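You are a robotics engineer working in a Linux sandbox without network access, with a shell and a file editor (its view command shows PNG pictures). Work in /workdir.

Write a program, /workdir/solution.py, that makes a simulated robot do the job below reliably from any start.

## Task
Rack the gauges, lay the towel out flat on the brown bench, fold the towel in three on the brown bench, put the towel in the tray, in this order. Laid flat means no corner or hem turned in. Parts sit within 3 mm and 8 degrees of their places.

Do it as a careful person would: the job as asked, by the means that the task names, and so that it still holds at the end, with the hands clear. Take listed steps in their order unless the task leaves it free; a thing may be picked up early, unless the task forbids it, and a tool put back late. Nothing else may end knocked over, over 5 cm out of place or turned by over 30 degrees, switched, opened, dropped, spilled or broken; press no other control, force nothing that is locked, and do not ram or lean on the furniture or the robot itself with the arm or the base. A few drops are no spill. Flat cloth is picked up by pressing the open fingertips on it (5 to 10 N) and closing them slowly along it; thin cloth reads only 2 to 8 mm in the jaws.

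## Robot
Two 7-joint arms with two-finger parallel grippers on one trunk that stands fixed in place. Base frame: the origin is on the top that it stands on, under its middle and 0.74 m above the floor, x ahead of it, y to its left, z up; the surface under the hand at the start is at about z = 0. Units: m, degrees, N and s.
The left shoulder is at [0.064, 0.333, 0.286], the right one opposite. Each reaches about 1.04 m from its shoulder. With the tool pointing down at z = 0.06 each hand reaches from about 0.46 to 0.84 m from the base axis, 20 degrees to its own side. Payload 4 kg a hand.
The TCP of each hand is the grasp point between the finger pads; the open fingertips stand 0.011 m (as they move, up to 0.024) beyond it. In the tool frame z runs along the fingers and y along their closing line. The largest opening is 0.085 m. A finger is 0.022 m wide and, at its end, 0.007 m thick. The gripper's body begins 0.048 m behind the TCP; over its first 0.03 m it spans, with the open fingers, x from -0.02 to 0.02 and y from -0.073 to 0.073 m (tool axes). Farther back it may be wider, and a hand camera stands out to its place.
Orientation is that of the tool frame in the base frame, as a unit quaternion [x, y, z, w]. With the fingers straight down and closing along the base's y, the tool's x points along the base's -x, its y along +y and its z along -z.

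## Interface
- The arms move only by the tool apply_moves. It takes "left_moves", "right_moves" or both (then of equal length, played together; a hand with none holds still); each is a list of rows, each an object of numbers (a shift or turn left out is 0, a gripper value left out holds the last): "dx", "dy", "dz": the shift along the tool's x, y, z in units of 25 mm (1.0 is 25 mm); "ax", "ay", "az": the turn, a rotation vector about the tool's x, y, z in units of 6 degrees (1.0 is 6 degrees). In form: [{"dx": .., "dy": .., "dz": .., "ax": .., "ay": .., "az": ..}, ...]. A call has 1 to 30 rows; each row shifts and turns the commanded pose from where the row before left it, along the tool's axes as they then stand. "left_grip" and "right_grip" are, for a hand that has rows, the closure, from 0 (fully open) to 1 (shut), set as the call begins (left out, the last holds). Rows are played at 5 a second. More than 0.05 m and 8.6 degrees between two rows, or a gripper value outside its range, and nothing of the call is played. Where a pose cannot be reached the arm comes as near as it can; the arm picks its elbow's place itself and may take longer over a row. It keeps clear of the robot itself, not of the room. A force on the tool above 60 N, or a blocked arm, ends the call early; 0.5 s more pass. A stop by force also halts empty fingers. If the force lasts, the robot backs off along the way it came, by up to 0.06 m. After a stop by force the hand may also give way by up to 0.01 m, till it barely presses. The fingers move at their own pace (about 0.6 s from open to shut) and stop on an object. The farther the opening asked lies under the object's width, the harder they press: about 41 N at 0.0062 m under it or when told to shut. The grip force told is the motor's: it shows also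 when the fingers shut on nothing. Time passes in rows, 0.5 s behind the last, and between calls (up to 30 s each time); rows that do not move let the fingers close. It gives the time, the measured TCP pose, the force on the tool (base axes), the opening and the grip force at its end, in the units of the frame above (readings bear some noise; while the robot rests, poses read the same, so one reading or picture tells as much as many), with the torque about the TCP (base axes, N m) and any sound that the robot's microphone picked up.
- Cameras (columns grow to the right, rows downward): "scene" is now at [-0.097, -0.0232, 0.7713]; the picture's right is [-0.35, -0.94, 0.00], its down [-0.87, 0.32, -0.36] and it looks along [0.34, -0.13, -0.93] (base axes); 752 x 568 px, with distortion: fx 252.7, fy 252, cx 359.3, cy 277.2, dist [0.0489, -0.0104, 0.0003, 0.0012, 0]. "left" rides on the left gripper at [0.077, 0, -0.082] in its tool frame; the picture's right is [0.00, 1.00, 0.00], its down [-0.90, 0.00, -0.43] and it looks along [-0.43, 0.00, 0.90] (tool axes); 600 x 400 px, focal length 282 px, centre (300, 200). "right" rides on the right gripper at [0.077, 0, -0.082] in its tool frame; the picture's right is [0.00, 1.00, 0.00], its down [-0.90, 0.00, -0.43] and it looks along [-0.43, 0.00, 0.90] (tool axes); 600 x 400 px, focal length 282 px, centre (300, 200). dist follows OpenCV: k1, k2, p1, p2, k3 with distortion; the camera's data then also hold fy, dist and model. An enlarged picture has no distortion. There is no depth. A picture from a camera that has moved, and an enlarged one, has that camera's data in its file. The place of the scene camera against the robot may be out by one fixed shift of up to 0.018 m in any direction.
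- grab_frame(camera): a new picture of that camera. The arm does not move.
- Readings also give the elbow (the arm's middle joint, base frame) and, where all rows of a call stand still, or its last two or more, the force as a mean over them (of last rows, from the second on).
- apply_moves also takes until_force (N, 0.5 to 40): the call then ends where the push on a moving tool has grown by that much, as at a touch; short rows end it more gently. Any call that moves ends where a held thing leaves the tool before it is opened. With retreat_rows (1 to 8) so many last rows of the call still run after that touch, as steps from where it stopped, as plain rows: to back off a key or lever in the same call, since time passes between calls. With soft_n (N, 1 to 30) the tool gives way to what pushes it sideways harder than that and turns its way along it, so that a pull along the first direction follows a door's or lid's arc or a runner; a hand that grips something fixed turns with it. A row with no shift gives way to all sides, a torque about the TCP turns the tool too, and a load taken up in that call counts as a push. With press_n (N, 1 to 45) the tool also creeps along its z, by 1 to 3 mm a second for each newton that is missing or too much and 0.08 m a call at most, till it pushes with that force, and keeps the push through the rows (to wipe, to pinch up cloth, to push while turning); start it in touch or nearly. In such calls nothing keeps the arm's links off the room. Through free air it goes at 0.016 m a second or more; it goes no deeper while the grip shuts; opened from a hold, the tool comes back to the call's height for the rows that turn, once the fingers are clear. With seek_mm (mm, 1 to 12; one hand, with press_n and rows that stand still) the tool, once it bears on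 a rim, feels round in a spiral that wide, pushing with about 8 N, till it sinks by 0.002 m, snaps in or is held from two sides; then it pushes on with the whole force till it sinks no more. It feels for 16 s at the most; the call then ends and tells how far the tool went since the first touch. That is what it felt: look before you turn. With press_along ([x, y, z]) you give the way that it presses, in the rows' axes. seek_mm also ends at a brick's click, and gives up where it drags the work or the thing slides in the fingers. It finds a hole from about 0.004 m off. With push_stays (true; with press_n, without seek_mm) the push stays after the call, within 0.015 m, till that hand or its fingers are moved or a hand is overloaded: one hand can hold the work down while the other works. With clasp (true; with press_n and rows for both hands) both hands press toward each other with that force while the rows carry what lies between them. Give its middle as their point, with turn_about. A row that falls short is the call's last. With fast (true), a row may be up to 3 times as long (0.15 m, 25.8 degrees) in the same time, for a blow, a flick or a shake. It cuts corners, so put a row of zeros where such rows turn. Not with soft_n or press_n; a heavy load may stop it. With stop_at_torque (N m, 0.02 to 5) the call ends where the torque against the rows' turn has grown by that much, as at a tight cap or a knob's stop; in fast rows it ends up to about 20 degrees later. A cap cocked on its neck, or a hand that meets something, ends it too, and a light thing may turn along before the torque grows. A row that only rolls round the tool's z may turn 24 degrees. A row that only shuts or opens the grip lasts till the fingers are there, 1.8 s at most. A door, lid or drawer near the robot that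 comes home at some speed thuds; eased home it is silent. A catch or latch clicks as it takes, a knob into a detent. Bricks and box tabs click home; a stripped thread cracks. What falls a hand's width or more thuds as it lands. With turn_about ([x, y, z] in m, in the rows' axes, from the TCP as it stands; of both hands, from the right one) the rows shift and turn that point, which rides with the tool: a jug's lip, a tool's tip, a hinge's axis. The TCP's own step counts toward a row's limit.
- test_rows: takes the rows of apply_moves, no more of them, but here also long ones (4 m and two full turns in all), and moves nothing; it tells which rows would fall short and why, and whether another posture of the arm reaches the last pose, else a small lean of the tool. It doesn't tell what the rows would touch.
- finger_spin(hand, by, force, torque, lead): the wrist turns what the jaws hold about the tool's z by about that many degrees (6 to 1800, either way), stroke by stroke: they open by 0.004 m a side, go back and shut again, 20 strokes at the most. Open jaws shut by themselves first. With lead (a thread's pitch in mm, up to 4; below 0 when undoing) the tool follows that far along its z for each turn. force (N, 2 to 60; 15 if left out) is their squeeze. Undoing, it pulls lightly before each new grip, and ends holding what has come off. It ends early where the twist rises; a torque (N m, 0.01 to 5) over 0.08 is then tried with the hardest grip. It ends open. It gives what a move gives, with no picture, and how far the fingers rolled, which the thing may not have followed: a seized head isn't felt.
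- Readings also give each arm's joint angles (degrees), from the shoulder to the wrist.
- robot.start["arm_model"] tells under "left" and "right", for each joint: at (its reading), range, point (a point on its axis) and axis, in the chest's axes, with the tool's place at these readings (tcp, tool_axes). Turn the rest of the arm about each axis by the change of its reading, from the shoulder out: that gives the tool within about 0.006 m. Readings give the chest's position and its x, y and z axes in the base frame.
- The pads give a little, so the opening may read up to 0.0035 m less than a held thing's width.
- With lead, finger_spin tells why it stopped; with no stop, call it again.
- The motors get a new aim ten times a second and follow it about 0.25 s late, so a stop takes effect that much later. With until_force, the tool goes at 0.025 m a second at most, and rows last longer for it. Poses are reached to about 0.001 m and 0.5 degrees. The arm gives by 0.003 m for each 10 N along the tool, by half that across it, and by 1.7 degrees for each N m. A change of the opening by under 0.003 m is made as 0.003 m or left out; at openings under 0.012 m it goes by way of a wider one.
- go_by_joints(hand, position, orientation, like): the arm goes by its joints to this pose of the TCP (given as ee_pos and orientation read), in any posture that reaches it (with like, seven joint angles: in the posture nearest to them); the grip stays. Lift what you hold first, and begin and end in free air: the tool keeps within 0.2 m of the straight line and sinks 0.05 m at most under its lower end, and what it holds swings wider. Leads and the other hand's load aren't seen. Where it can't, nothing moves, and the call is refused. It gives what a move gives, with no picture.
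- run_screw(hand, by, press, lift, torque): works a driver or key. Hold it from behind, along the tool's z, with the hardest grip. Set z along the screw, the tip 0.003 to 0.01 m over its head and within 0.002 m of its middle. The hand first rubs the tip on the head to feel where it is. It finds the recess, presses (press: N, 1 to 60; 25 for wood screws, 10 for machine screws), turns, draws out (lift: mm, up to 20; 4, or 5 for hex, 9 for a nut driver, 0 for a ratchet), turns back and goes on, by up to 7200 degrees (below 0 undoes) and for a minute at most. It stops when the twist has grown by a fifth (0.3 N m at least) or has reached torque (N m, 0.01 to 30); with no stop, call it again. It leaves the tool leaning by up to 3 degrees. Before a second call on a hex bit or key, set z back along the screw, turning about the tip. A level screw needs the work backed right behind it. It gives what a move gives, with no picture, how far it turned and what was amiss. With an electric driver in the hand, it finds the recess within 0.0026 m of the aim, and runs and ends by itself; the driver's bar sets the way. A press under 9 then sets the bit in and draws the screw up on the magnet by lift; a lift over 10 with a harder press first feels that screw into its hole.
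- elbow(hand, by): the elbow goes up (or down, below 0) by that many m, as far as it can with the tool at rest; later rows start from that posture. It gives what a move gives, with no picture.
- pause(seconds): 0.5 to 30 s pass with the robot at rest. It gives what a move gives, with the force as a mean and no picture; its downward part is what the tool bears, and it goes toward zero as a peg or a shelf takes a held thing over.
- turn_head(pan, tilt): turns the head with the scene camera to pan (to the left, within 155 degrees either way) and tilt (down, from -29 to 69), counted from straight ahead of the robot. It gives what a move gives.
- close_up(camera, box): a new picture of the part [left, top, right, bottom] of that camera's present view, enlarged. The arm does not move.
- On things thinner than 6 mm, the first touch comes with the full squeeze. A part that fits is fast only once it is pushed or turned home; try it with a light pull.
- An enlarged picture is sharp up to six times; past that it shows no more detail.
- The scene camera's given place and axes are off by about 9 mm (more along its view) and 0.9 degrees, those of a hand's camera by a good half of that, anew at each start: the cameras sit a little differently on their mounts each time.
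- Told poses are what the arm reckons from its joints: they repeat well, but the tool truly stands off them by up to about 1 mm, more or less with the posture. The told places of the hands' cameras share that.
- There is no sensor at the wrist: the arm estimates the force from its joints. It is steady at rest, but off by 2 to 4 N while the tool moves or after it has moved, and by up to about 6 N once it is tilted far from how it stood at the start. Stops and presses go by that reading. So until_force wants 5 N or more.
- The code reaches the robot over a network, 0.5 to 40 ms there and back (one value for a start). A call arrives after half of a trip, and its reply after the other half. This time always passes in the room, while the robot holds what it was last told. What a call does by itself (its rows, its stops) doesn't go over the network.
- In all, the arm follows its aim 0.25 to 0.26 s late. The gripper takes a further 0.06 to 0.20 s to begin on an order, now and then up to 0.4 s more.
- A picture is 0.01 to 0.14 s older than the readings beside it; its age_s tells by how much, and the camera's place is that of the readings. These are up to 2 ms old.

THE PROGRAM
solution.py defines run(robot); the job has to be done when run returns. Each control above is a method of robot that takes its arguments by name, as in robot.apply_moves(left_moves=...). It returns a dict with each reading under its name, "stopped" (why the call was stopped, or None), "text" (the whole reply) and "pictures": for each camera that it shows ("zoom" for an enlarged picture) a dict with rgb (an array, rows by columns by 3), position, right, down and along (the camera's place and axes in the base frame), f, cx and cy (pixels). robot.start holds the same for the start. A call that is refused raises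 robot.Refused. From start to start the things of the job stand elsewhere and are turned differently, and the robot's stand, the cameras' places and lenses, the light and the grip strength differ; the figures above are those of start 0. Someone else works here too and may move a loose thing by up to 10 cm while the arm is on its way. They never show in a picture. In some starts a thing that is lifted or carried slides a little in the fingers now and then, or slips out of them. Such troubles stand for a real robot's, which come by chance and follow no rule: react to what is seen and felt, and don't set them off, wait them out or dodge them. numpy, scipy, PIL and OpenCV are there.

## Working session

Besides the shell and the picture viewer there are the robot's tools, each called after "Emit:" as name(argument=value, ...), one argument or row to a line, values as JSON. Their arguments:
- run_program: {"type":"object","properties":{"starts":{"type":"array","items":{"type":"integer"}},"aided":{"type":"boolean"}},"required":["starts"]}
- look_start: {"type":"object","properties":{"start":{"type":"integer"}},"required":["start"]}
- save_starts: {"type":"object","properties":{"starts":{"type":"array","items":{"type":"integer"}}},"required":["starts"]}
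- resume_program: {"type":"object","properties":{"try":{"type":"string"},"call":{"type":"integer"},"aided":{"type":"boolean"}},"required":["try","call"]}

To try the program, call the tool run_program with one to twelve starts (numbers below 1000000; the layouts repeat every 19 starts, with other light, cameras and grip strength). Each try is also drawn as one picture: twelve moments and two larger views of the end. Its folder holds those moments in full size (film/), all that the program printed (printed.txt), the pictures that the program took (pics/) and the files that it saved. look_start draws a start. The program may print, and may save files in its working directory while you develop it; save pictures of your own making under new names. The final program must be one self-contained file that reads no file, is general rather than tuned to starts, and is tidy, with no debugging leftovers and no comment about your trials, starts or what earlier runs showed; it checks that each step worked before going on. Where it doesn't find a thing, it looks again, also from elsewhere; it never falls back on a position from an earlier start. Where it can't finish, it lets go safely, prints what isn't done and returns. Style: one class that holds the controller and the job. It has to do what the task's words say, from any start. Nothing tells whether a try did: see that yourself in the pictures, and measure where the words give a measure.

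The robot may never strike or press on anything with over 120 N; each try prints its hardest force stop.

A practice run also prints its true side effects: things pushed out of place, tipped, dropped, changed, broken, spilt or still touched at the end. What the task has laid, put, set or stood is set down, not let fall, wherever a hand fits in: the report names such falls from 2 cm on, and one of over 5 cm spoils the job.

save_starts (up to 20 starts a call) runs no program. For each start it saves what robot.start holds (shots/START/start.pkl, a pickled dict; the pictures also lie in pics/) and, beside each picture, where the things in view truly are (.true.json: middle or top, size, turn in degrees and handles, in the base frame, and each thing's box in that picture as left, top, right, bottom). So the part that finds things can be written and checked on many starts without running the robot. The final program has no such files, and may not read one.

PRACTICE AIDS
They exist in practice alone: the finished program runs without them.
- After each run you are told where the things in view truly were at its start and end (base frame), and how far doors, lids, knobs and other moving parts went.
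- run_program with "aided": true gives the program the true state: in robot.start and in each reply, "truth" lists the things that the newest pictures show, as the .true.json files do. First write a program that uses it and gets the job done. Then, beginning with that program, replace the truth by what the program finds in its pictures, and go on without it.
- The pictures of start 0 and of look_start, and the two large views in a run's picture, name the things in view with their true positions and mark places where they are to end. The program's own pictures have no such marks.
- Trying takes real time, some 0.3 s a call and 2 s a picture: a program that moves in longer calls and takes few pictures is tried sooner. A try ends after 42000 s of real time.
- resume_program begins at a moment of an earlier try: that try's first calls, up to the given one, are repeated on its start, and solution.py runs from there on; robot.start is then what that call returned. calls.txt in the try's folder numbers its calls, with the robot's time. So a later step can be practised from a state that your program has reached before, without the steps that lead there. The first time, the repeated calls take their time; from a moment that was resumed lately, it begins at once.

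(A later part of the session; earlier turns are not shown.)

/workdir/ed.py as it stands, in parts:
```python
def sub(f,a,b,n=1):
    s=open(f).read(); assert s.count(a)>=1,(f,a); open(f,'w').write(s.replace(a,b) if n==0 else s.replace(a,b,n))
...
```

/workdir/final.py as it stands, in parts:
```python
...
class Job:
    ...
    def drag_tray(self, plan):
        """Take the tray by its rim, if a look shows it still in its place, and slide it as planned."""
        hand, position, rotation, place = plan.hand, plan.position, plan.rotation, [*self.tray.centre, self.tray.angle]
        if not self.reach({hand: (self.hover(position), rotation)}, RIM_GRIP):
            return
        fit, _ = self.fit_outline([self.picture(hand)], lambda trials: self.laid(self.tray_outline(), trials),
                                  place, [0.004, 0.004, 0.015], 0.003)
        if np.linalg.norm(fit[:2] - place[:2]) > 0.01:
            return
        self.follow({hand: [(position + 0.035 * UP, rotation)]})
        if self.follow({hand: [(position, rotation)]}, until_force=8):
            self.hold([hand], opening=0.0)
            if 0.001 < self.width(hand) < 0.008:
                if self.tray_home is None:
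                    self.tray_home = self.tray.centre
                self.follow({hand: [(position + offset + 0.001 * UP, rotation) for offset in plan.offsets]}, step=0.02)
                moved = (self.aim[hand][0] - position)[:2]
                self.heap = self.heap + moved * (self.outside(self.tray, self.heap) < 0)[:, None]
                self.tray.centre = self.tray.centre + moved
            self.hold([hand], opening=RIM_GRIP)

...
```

View /workdir/v/sheet.png

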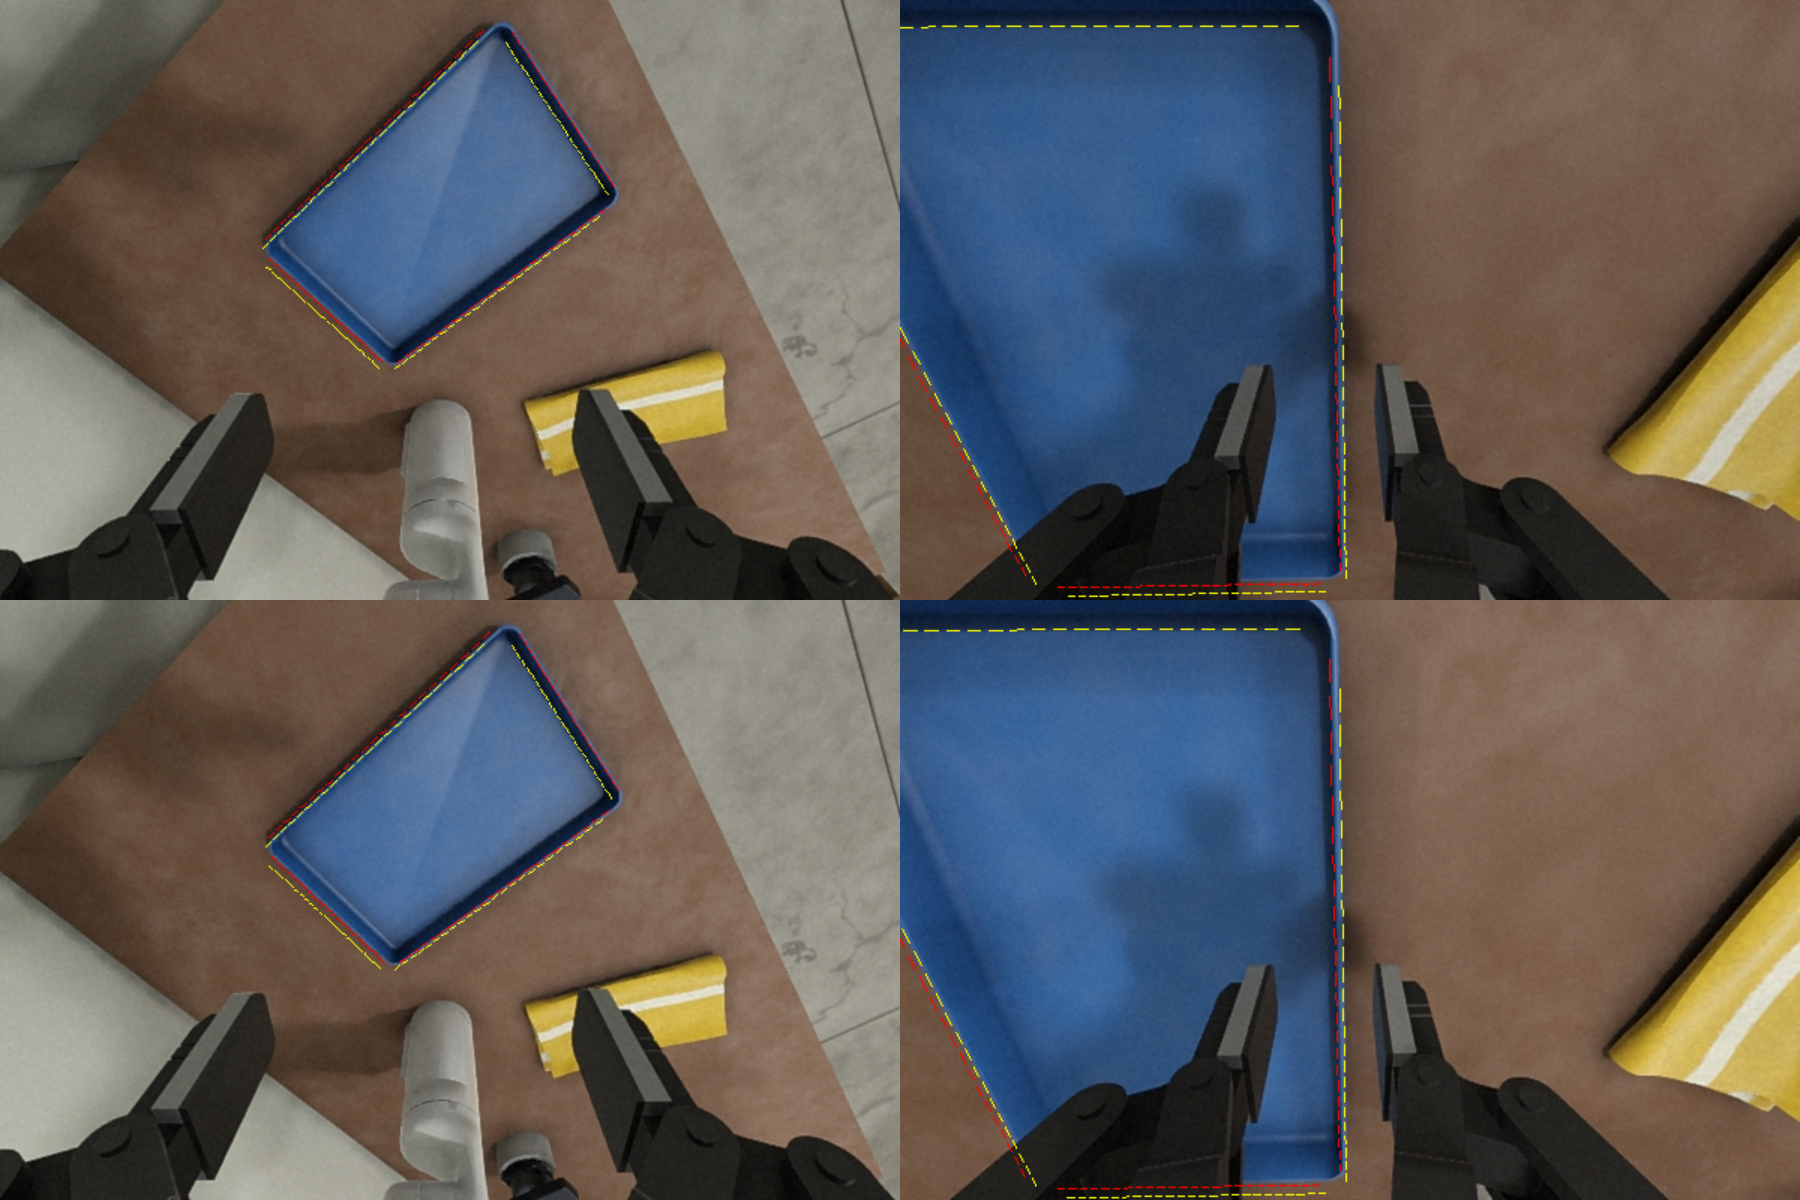

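```bash
cd /workdir && sed -n 1,70p src/30_camera.py; sed -n 100,160p src/30_camera.py; sed -n 1,60p src/40_find.py
```

```text
    # ------------------------------------------------------------------ cameras

    def picture(self, camera, box=None):
        """A new picture with its camera's data, corrected for the mount of a hand's camera."""
        if box is None:
            raw = self.call("grab_frame", camera=camera)["pictures"][camera]
        else:
            raw = self.call("close_up", camera=camera, box=[int(edge) for edge in box])["pictures"]["zoom"]
        return self.develop(camera, raw)

    def develop(self, camera, raw):
        rgb, axes = raw["rgb"], np.array([raw["right"], raw["down"], raw["along"]])
        lens = np.array([[raw["f"], 0, raw["cx"] - 0.5], [0, raw.get("fy", raw["f"]), raw["cy"] - 0.5], [0, 0, 1]])
        if "dist" in raw:
            rgb = cv2.undistort(rgb, lens, np.array(raw["dist"], float))
        mount = self.mount.get(camera, np.zeros(6))
        position = raw["position"] + mount[:3] @ axes
        matrix = lens @ Rotation.from_rotvec(mount[3:]).as_matrix().T @ axes
        view = Record(camera=camera, rgb=rgb, position=position, matrix=matrix, focal=raw["f"],
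                      log=np.log(rgb.astype(np.float32) + 12), colours={}, blurred={})
        view.free = self.free_of_robot(view)
        if camera not in self.gains:
            self.gains[camera] = self.white_balance(view)
        balanced = cv2.GaussianBlur(rgb.astype(np.float32) / 255, (0, 0), 0.7) * self.gains[camera]
        view.hsv = cv2.cvtColor(balanced, cv2.COLOR_RGB2HSV)
        hue, saturation, value = np.moveaxis(view.hsv, -1, 0)
        hue[hue > 300] -= 360
        brown = (np.abs(hue - 22) < 9) & (np.abs(saturation - 0.38) < 0.2) & (view.free > 0)
        value /= np.percentile(value[brown], 65) if brown.mean() > 0.03 else 0.45
        return view

    def white_balance(self, view):
        """The gains that take most of a camera's colour cast away, judged by the bench in front of the robot."""
        grid = Record(origin=np.array([0.05, -0.38]), shape=(80, 152), cell=0.005)
        rgb = np.float32(self.top_view(view, view.rgb, 0.0, grid)[self.top_view(view, view.free, 0.0, grid) > 0])
        bare = rgb[(rgb[:, 2] > 0.42 * rgb[:, 0]) & (rgb[:, 2] < 1.1 * rgb[:, 0])]
        gains = (BENCH_TINT / np.median(bare, 0)) ** 0.65 if len(bare) > 300 else np.ones(3)
        return np.float32(gains / gains[1])

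    @staticmethod
    def colour(view, name):
        """How surely each pixel has this colour, from 0 to 1."""
        if name not in view.colours:
            low, high = np.float32(COLOURS[name]).reshape(3, 2).T
            inside = np.minimum(view.hsv - low, high - view.hsv) / np.float32([4, 0.1, 0.25])
            view.colours[name] = np.clip(inside + 0.5, 0, 1).prod(-1) * view.free
        return view.colours[name]

    @staticmethod
    def pixels(view, points):
        rays = ((points - view.position).reshape(-1, 3) @ view.matrix.T).reshape(np.shape(points))
        return rays[..., :2] / np.maximum(rays[..., 2:], 1e-3)

    def free_of_robot(self, view):
        """The pixels that look downward and that the robot doesn't cover."""
        rows, columns = np.indices(view.rgb.shape[:2])
        rays = np.dstack([columns, rows, np.ones_like(rows)]) @ np.linalg.inv(view.matrix).T
        free = np.uint8(rays[..., 2] < -0.3 * np.linalg.norm(rays, axis=-1))
        balls = [self.fixed_balls()]
        for hand in HANDS:
            position, rotation = self.pose(hand)
            arm, tool = self.balls(hand, position, rotation, self.width(hand))
            balls.append(arm[:8])
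            if hand != view.camera:
                balls += [arm[8:], tool]
                continue
            half, tip = self.width(hand) / 2, 0.013 + 0.013 * np.sqrt(max(0, 1 - (self.width(hand) / OPENING) ** 2))
            for side, (outer, front) in product((-1, 1), ((0.010, tip), (0.018, tip - 0.02), (0.05, tip - 0.045))):
                block = np.array(list(product((-0.012, 0.015), side * (half + np.array([-0.001, outer])),
                                              (front, -0.05))))

    @staticmethod
    def grid_around(centre, reach, cell=MAP.cell):
        return Record(origin=centre[:2] - reach, shape=(int(2 * reach / cell) + 1,) * 2, cell=cell)

    @staticmethod
    def cells(mask, grid=MAP):
        return grid.origin + np.argwhere(mask) * grid.cell

    @staticmethod
    def strokes(line, count):
        """A straight line between two points, as count short strokes."""
        points = np.linspace(*np.array(line, float), count + 1)
        return np.stack([points[:-1], points[1:]], -2)

    @staticmethod
    def contrast(view, strokes, reach, masked=True):
        """How strong an edge a view has along rows of strokes, comparing what lies reach to either side; in pixels."""
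        reach = max(1.0, round(2 * reach) / 2)
        if reach not in view.blurred:
            view.blurred[reach] = cv2.GaussianBlur(view.log, (0, 0), 0.6 * reach)
        strokes = np.float32(strokes)
        middle, along = (strokes[..., 0, :] + strokes[..., 1, :]) / 2, strokes[..., 1, :] - strokes[..., 0, :]
        along *= reach / (np.hypot(along[..., :1], along[..., 1:]) + 1e-6)

        def change(step):
            first, second = (cv2.remap(view.blurred[reach], middle + side * step, None, cv2.INTER_LINEAR,
                                       borderMode=cv2.BORDER_REPLICATE) for side in (1, -1))
            return np.sqrt(np.einsum("...i,...i", first - second, first - second))

        strength = np.maximum(0, change(along[..., ::-1] * np.float32([1, -1])) - 1.5 * change(along))
        strength /= strength + 0.2
        if masked:
            strength = np.where(cv2.remap(view.free, middle, None, cv2.INTER_NEAREST) > 0, strength, 0.15)
        return strength.mean(-1)

    def edge_score(self, view, strokes, reach, masked=True):
        """The same for strokes and a reach in space."""
        distance = np.median(np.linalg.norm(strokes[::20, ::5, 0] - view.position, axis=-1))
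        return self.contrast(view, self.pixels(view, strokes), reach * view.focal / distance, masked)

    def search(self, score, start, spread, coarse, count=150):
        """The parameters that score best, by a random search that narrows as the edges are taken sharper."""
        mean, spread = np.array(start, float), np.array(spread, float)
        cover = np.diag(spread ** 2)
        for index, share in enumerate(np.linspace(1, 0, 3 + len(spread)).tolist() + [0, 0]):
            trials = self.random.multivariate_normal(mean, cover, count * (1 if index else 5))
            scores = score(trials, coarse * share ** 1.5) - 0.0004 * (((trials - start) / spread) ** 2).sum(1)
            best = trials[np.argsort(-scores)[:count // 12]]
            mean, cover = best.mean(0), 1.6 * np.cov(best.T) + 2e-5 * np.diag(spread ** 2)
        return mean, scores.max()

    def fit_outline(self, views, outline, start, spread, coarse):
        """Fit an outline, a function from trial parameters to strokes in space, to the views' edges."""
        def score(trials, reach):
            strokes = outline(trials)
            return np.mean([self.edge_score(view, strokes, reach) for view in views], 0)

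        return self.search(score, start, spread, coarse, 50 * len(spread))

    def calibrate(self, hand):

    # ------------------------------------------------------------------ finding things

    def mosaic(self, views, colour, z, grid=MAP):
        """The share of the views that show this colour at each cell of a level plane."""
        total = sum(self.top_view(view, np.dstack([self.colour(view, colour), np.float32(view.free)]), z, grid)
                    for view in views)
        return total[..., 0] / (total[..., 1] + 0.05)

    @staticmethod
    def patches(mask, least=1):
        """The connected parts of a mask with so many cells at least, the largest first."""
        _, labels, stats, _ = cv2.connectedComponentsWithStats(np.uint8(mask))
        areas = stats[1:, cv2.CC_STAT_AREA]
        return [labels == index + 1 for index in np.argsort(-areas)[:8] if areas[index] >= least]

    @staticmethod
    def morph(mask, operation, radius):
        disc = cv2.getStructuringElement(cv2.MORPH_ELLIPSE, (2 * radius + 1,) * 2)
        return cv2.morphologyEx(np.uint8(mask), operation, disc) > 0

    def ring(self, centre, radius, first=0.0, last=1.0, count=24):
        """Strokes along a level circle, from one share of a turn to another."""
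        points = centre + self.at(radius * self.unit(2 * np.pi * np.linspace(first, last, count + 1)), 0.0)
        return np.stack([points[:-1], points[1:]], -2)

    def rectangle(self, size, z, inset=0.0, count=16):
        """Strokes along the sides of a level rectangle around the origin, short of its corners by inset."""
        x, y = size / 2
        sides = [[[side * x, inset - y, z], [side * x, y - inset, z]] for side in (-1, 1)]
        sides += [[[inset - x, side * y, z], [x - inset, side * y, z]] for side in (-1, 1)]
        return np.concatenate([self.strokes(side, count) for side in sides])

    def laid(self, strokes, trials):
        """Strokes of a thing that lies level, for trial values of its x, y and angle."""
        turned = strokes.reshape(-1, 3) @ np.swapaxes(self.turn(2, trials[:, 2]), -1, -2)
        return (turned + self.at(trials, 0.0)[:, None]).reshape(-1, *strokes.shape)

    def find_bench(self, view):
        """The bench's outline in a picture of all of it: what has the tint of the top in front of the robot."""
        tint = cv2.GaussianBlur(self.top_view(view, view.log[..., ::2] - view.log[..., 1:2], 0.0), (0, 0), 3)
        seen = self.top_view(view, view.free, 0.0) > 0
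        places = self.cells(seen)
        usual = np.median(tint[seen][(np.linalg.norm(places, axis=1) < 0.5) & (places[:, 0] > 0)], 0)
        alike = self.morph(seen & (np.abs(tint - usual) < [0.06, 0.13]).all(-1), cv2.MORPH_OPEN, 8)
        parts = [part for part in self.patches(alike, 1500) if np.linalg.norm(self.cells(part), axis=1).min() < 0.75]
        bench = parts and self.fit_bench([view], self.box_around(self.cells(np.any(parts, 0))), 0.02)
        return bench if bench and bench.score > 0.21 else None

    def fit_bench(self, views, box, spread):
        """Move each edge of the bench's outline to where the views show the brown top ending."""
        sides = self.rectangle(np.array([2.0, 2.0]), 0.0, count=40)

        def outline(trials):
            low, high = (-box.size / 2 + trials[:, :2])[:, None, None], (box.size / 2 + trials[:, 2:4])[:, None, None]
            local = self.at(low + (high - low) * (sides[..., :2] + 1) / 2, 0.0)
            return local @ np.swapaxes(self.turn(2, box.angle + trials[:, 4:]), -1, -2) + self.at(box.centre, 0.0)

        views = [Record(**{**vars(view), "log": 0.3 * np.dstack([self.colour(view, "brown"), view.log]), "blurred": {}})
                 for view in views]
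```

```bash
cd /workdir && cat ed.py | head -20; grep -n "def attitude" -A10 src/10_geometry.py; grep -h "^.*'tray', \|^tray \[" runs/01[2-6]*/printed.txt | head -5; grep -h " tray \[" runs/01[0-6]*/printed.txt | head -60
```

```text
def sub(f,a,b,n=1):
    s=open(f).read(); assert s.count(a)>=1,(f,a); open(f,'w').write(s.replace(a,b) if n==0 else s.replace(a,b,n))
def between(f,a,b,new):
    s=open(f).read(); i=s.index(a); k=s.index(b,i) if b else len(s); open(f,'w').write(s[:i]+new+s[k:])
32:    def attitude(self, heading, tilt=0.0):
33-        """Fingers down with the camera toward heading, then swung toward heading about the closing line."""
34-        return self.turn(2, heading) @ self.turn(1, -np.asarray(tilt)) @ np.diag([1.0, -1.0, -1.0])
35-
36-    def corners(self, box):
37-        """The corners, anticlockwise, of a box given by its centre, angle and size."""
38-        signs = np.array([[1, -1], [1, 1], [-1, 1], [-1, -1]])
39-        return box.centre + (signs * box.size / 2) @ self.turn(2, box.angle)[:2, :2].T
40-
41-    def outside(self, box, points):
42-        """How far points lie outside a box, seen from above; negative inside it."""
```

```bash
cd /workdir && grep -h -B1 -A2 "tray \[\|tray array\|tray.*\[.*\] 0\.[0-9]* 0\.[0-9]*" runs/01[0-6]*/printed.txt | head -120; head -c 600 runs/014_start112/printed.txt
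```

```text
Done.
```

```bash
cd /workdir && ls runs/014_start112 | head; cat lg.sh; grep -h "tray" runs/014*/log* runs/012*/log* 2>/dev/null | head -80
```

```text
calls.txt
film
film.png
log.txt
pics
printed.txt
solution.py
v001.pkl
v002.pkl
v003.pkl
#!/bin/bash
# lg.sh run/start [grep -v pattern]
cat /workdir/runs/${1/\//_start}/log.txt | grep -v "${2:-ready}" | sed -e 's/namespace//g; s/np.float..//g; s/array//g; s/stopped in row . (.* hand): the force on the tool changed.*/TOUCH/; s/axis=(\[0., 0., 1.\]), //; s/\(\.[0-9][0-9][0-9]\)[0-9]*/\1/g; s/  */ /g; s/ w[0-9]* / /; s/; the commanded pose.*//' | cut -c1-${W:-170}
[492s w2294 c234 v56] tray at namespace(centre=array([0.1602, 0.5669]), angle=np.float64(3.363877573701394), size=array([0.35, 0.22]), score=np.float64(0.7577651834892528))
[492s w2320 c234 v56] tray options 81 [(np.float64(5.9), array([0.3102, 0.4169])), (np.float64(6.1), array([0.3702, 0.4169])), (np.float64(6.2), array([0.2802, 0.4469]))]
[522s w2424 c238 v57] tray [ 0.0028 -0.0053  0.0068] 0.37 0.76
[535s w2481 c247 v58] tray at namespace(centre=array([0.3106, 0.4182]), angle=np.float64(0.21575307007567066), size=array([0.35, 0.22]), score=np.float64(0.7132521910019683))
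[581s w2900 c268 v61] tray at namespace(centre=array([0.3104, 0.4177]), angle=np.float64(3.358836314324918), size=array([0.35, 0.22]), score=np.float64(0.7122155160633955))
[597s w2944 c277 v64] tray [ 0.0019 -0.0007  0.0002] 0.37 0.71
[611s w3020 c286 v65] tray at namespace(centre=array([0.1589, 0.5719]), angle=np.float64(0.22047821837683348), size=array([0.35, 0.22]), score=np.float64(0.7335744396715062))
[271s w1060 c157 v50] tray at namespace(centre=array([0.2837, 0.0894]), angle=np.float64(6.225816732570064), size=array([0.35, 0.22]), score=np.float64(0.7054923162703155))
[271s w1065 c157 v50] tray options 17 [(np.float64(5.9), array([0.3237, 0.3294])), (np.float64(5.9), array([0.3237, 0.3694])), (np.float64(6.3), array([0.3237, 0.2894]))]
[280s w1091 c160 v51] tray [ 0.0017  0.0023 -0.0038] 0.37 0.71
[294s w1158 c169 v52] tray at namespace(centre=array([0.3247, 0.3304]), angle=np.float64(6.224204781565068), size=array([0.35, 0.22]), score=np.float64(0.7277764582360867))
[560s w2747 c280 v72] tray at namespace(centre=array([0.3248, 0.3303]), angle=np.float64(3.085309130155482), size=array([0.35, 0.22]), score=np.float64(0.7304146181930007))
[560s w2773 c280 v72] tray options 34 [(np.float64(3.6), array([0.3248, 0.1503])), (np.float64(3.6), array([0.3248, 0.1803])), (np.float64(3.8), array([0.2948, 0.1503]))]
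[598s w2867 c285 v73] tray [-0.0037 -0.0015 -0.0216] 0.27 0.73
[619s w2922 c295 v74] tray at namespace(centre=array([0.3237, 0.1502]), angle=np.float64(3.087927509399936), size=array([0.35, 0.22]), score=np.float64(0.6999334353113928))
[664s w3340 c315 v77] tray at namespace(centre=array([0.3238, 0.15  ]), angle=np.float64(3.0888916595780116), size=array([0.35, 0.22]), score=np.float64(0.6871578161632707))
[683s w3388 c325 v80] tray [ 0.0094 -0.0013  0.0008] 0.4 0.69
[700s w3454 c334 v81] tray at namespace(centre=array([0.2841, 0.0887]), angle=np.float64(3.0966643034158547), size=array([0.35, 0.22]), score=np.float64(0.6875584924737043))
[202s w636 c125 v39] tray at namespace(centre=array([0.2921, 0.1506]), angle=np.float64(0.03167081098922616), size=array([0.35, 0.22]), score=np.float64(0.7185174433465147))
[202s w646 c125 v39] tray options 24 [(np.float64(5.8), array([0.3321, 0.3506])), (np.float64(5.8), array([0.3321, 0.3106])), (np.float64(5.9), array([0.3321, 0.3906]))]
[220s w689 c129 v40] tray [ 0.0048 -0.0035 -0.0139] 0.34 0.72
[240s w735 c139 v41] tray at namespace(centre=array([0.3307, 0.3515]), angle=np.float64(0.03416668891955708), size=array([0.35, 0.22]), score=np.float64(0.7539947249271451))
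[768s w3921 c356 v77] tray at namespace(centre=array([0.3307, 0.3517]), angle=np.float64(3.175431693001338), size=array([0.35, 0.22]), score=np.float64(0.7535914202731729))
[768s w3937 c356 v77] tray options 17 [(np.float64(1.3), array([0.3307, 0.3517])), (np.float64(1.3), array([0.3307, 0.3517])), (np.float64(3.2), array([0.3307, 0.2617]))]
[835s w4405 c378 v80] tray at namespace(centre=array([0.3311, 0.3513]), angle=np.float64(3.1780065384831313), size=array([0.35, 0.22]), score=np.float64(0.7514314774744978))
[854s w4460 c388 v83] tray [ 0.0029 -0.0015 -0.01  ] 0.32 0.75
[874s w4561 c398 v84] tray at namespace(centre=array([0.2916, 0.1524]), angle=np.float64(3.1785269915394676), size=array([0.35, 0.22]), score=np.float64(0.7214847475840516))
[241s w768 c148 v46] tray at namespace(centre=array([0.2796, 0.1103]), angle=np.float64(6.259447940681121), size=array([0.35, 0.22]), score=np.float64(0.7041928567567726))
[241s w774 c148 v46] tray options 19 [(np.float64(5.8), array([0.3196, 0.3503])), (np.float64(5.8), array([0.3196, 0.3103])), (np.float64(5.9), array([0.3196, 0.3903]))]
[258s w819 c152 v47] tray [-0.0078 -0.0003 -0.0029] 0.33 0.7
[278s w871 c162 v48] tray at namespace(centre=array([0.3196, 0.3515]), angle=np.float64(6.262686732619266), size=array([0.35, 0.22]), score=np.float64(0.7157080306152299))
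[596s w2845 c291 v69] tray at namespace(centre=array([0.3197, 0.3518]), angle=np.float64(3.1169753682311208), size=array([0.35, 0.22]), score=np.float64(0.7146746467508095))
[596s w2863 c291 v69] tray options 26 [(np.float64(2.5), array([0.3197, 0.3518])), (np.float64(2.5), array([0.3197, 0.3518])), (np.float64(3.9), array([0.3497, 0.2318]))]
[670s w3347 c313 v72] tray at namespace(centre=array([0.3198, 0.3513]), angle=np.float64(3.121215151410205), size=array([0.35, 0.22]), score=np.float64(0.7189972185857584))
[689s w3389 c323 v75] tray [-0.0092 -0.0003 -0.0068] 0.35 0.72
[711s w3495 c333 v76] tray at namespace(centre=array([0.2792, 0.1118]), angle=np.float64(6.261365518896187), size=array([0.35, 0.22]), score=np.float64(0.699855289643739))
[641s w3256 c303 v65] tray at namespace(centre=array([0.5655, 0.2421]), angle=np.float64(2.415608870543391), size=array([0.35, 0.22]), score=np.float64(0.7611325781147527))
[641s w3386 c303 v65] tray options 151 [(np.float64(5.0), array([0.5655, 0.2421])), (np.float64(5.0), array([0.5655, 0.2421])), (np.float64(5.1), array([0.4455, 0.3321]))]
[715s w3820 c325 v68] tray at namespace(centre=array([0.5656, 0.242 ]), angle=np.float64(5.557566848167945), size=array([0.35, 0.22]), score=np.float64(0.7487962236592163))
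[604s w3510 c284 v62] tray at namespace(centre=array([0.1917, 0.5892]), angle=np.float64(3.315156797079577), size=array([0.35, 0.22]), score=np.float64(0.7397113949169274))
[604s w3534 c284 v62] tray options 138 [(np.float64(4.8), array([0.3117, 0.4092])), (np.float64(6.2), array([0.3417, 0.4092])), (np.float64(6.3), array([0.3117, 0.4392]))]
[635s w3631 c288 v63] tray [ 0.0038 -0.004   0.0066] 0.35 0.74
[649s w3693 c297 v64] tray at namespace(centre=array([0.3106, 0.4089]), angle=np.float64(0.18344861126000564), size=array([0.35, 0.22]), score=np.float64(0.6956123605815936))
[701s w4149 c320 v67] tray at namespace(centre=array([0.3109, 0.4073]), angle=np.float64(3.326829306875256), size=array([0.35, 0.22]), score=np.float64(0.696272126083554))
[718s w4198 c329 v70] tray [ 0.0014  0.0006 -0.0008] 0.34 0.7
[734s w4288 c338 v71] tray at namespace(centre=array([0.1934, 0.5923]), angle=np.float64(0.1884577499902885), size=array([0.35, 0.22]), score=np.float64(0.7338051071855602))
[435s w2088 c212 v52] tray at namespace(centre=array([ 0.1637, -0.58  ]), angle=np.float64(5.9557123940647605), size=array([0.35, 0.22]), score=np.float64(0.7530076708529603))
[435s w2125 c212 v52] tray options 136 [(np.float64(3.9), array([ 0.3437, -0.31  ])), (np.float64(4.0), array([ 0.3737, -0.34  ])), (np.float64(4.0), array([ 0.3737, -0.4   ]))]
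[470s w2213 c216 v53] tray [ 0.0022  0.0037 -0.0023] 0.41 0.75
[485s w2248 c225 v54] tray at namespace(centre=array([ 0.3427, -0.312 ]), angle=np.float64(2.8125513341290467), size=array([0.35, 0.22]), score=np.float64(0.7282654356633261))
[526s w2629 c245 v57] tray at namespace(centre=array([ 0.342 , -0.3121]), angle=np.float64(5.953029224891492), size=array([0.35, 0.22]), score=np.float64(0.7194961500687456))
[542s w2673 c254 v60] tray [ 0.0031 -0.0002  0.0043] 0.39 0.72
[558s w2777 c263 v61] tray at namespace(centre=array([ 0.1654, -0.5844]), angle=np.float64(5.948736428936986), size=array([0.35, 0.22]), score=np.float64(0.7517792144445019))
[592s w3062 c276 v64] tray at namespace(centre=array([0.2574, 0.5911]), angle=np.float64(0.05395784445132564), size=array([0.35, 0.22]), score=np.float64(0.7343863762434164))
[592s w3088 c276 v64] tray options 113 [(np.float64(6.1), array([0.3474, 0.4111])), (np.float64(6.2), array([0.3174, 0.4111])), (np.float64(6.9), array([0.3774, 0.4111]))]
[625s w3211 c280 v65] tray [-0.0037 -0.0055  0.0044] 0.46 0.73
[640s w3276 c289 v66] tray at namespace(centre=array([0.3458, 0.4119]), angle=np.float64(3.208974416764443), size=array([0.35, 0.22]), score=np.float64(0.7014773888942373))
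[688s w3688 c310 v69] tray at namespace(centre=array([0.3462, 0.4118]), angle=np.float64(0.06660396398951886), size=array([0.35, 0.22]), score=np.float64(0.6877598096289069))
[706s w3743 c319 v72] tray [ 0.002   0.0001 -0.0026] 0.32 0.69
[721s w3814 c328 v73] tray at namespace(centre=array([0.2592, 0.5958]), angle=np.float64(0.07428863834765037), size=array([0.35, 0.22]), score=np.float64(0.7261171268519794))
[202s w596 c123 v38] tray at namespace(centre=array([0.2607, 0.1144]), angle=np.float64(3.002128429343035), size=array([0.35, 0.22]), score=np.float64(0.7332523418030229))
[202s w634 c123 v38] tray options 43 [(np.float64(5.5), array([0.3807, 0.3544])), (np.float64(5.5), array([0.4207, 0.3544])), (np.float64(5.6), array([0.3407, 0.3544]))]
[237s w713 c128 v39] tray [ 0.0022 -0.0013  0.0011] 0.35 0.73
[252s w770 c137 v40] tray at namespace(centre=array([0.3802, 0.3542]), angle=np.float64(6.1391042581315025), size=array([0.35, 0.22]), score=np.float64(0.7516558416912945))
[1471s w8638 c716 v136] tray at namespace(centre=array([0.3806, 0.3543]), angle=np.float64(6.141394377054659), size=array([0.35, 0.22]), score=np.float64(0.7477923872291796))
[1472s w8642 c718 v137] tray at namespace(centre=array([0.3803, 0.3543]), angle=np.float64(2.9996912828345477), size=array([0.35, 0.22]), score=np.float64(0.746447417366066))
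[1474s w8646 c720 v138] tray at namespace(centre=array([0.3804, 0.3542]), angle=np.float64(6.1416338436910705), size=array([0.35, 0.22]), score=np.float64(0.7505131893612301))
[1475s w8650 c722 v139] tray at namespace(centre=array([0.3803, 0.3543]), angle=np.float64(2.9997987427733204), size=array([0.35, 0.22]), score=np.float64(0.7463282340733669))
[1476s w8654 c724 v140] tray at namespace(centre=array([0.3803, 0.3542]), angle=np.float64(2.99951630321349), size=array([0.35, 0.22]), score=np.float64(0.7453056856243377))
  File "/workdir/job.py", line 1984, in return_tray
    self.require(self.slide_tray(self.tray_home), "the tray can't be slid back")
RuntimeError: the tray can't be slid back
[485s w2244 c240 v57] tray at namespace(centre=array([0.1889, 0.5531]), angle=np.float64(6.113799467141423), size=array([0.35, 0.22]), score=np.float64(0.7632179326215134))
[485s w2273 c240 v57] tray options 96 [(np.float64(5.4), array([0.3689, 0.3731])), (np.float64(6.5), array([0.3389, 0.4031])), (np.float64(7.5), array([0.3689, 0.4031]))]
[519s w2356 c244 v58] tray [-0.0018 -0.0039  0.0045] 0.46 0.76
[532s w2396 c253 v59] tray at namespace(centre=array([0.3691, 0.3729]), angle=np.float64(2.975499399780673), size=array([0.35, 0.22]), score=np.float64(0.7147119980319316))
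[584s w2825 c275 v62] tray at namespace(centre=array([0.3693, 0.3723]), angle=np.float64(2.97412126659268), size=array([0.35, 0.22]), score=np.float64(0.7192322211119629))
[607s w2885 c284 v65] tray [ 0.0002 -0.0008  0.0057] 0.47 0.72
[626s w2969 c293 v66] tray at namespace(centre=array([0.1894, 0.5564]), angle=np.float64(6.116079272765954), size=array([0.35, 0.22]), score=np.float64(0.7687731650714592))
[231s w758 c129 v39] tray at namespace(centre=array([0.1673, 0.5731]), angle=np.float64(6.114930006204372), size=array([0.35, 0.22]), score=np.float64(0.7553126274078565))
```

```bash
cd /workdir && python3 - <<'E'
from ed import *
sub('src/80_towel.py','''        if np.linalg.norm(fit[:2] - place[:2]) > 0.01:
            return
''','''        along, across = np.abs((fit - place)[:2] @ rotation[:2, :2])
        if along > 0.025 or across > 0.01:
            return
''')
E
./build.sh; python3 make.py; diff final.py solution.py; timeout 550 python3 t_mock.py 012/94 | tail -15
```

```text
2061 lines; over 120/125/130: [0, 0, 0]
1642,1643c1642
<         along, across = np.abs((fit - place)[:2] @ rotation[:2, :2])
<         if along > 0.025 or across > 0.01:
---
>         if np.linalg.norm(fit[:2] - place[:2]) > 0.01:
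('pinched', [(0.005, 30), (0.005, 30)])
('carried', [0.005, 0.005])
('racked?', 'green', array([-0.,  0.,  0.]), np.float64(-0.0))
('racked?', 'red', array([ 0., -0.,  0.]), np.float64(-0.0))
('racked?', 'white', array([ 0.0028, -0.0028,  0.    ]), np.float64(0.4))
('racked?', 'blue', array([-0., -0.,  0.]), np.float64(-0.0))
('racked?', 'black', array([ 0.0019, -0.0018,  0.    ]), np.float64(0.52))
('racked?', 'orange', array([ 0.0031, -0.0021,  0.    ]), np.float64(0.46))
('gauges done',)
('slide', 'left', array([[-0.025,  0.09 ],
       [-0.09 ,  0.18 ]]), np.float64(0.0), array([0.2475, 0.4921, 0.0416]))
('tray', array([0., 0., 0.]), 0.5, np.float64(0.57))
('rim', 0.005, array([-0.5, -0.2, -1.4]))
('slid', 0.005, array([-0.5, -0.2, -1.4]))
Done.
```

```bash
cd /workdir && cp final.py solution.py && rm -rf src_019 && cp -r src src_019
```

```text
(no output)
```

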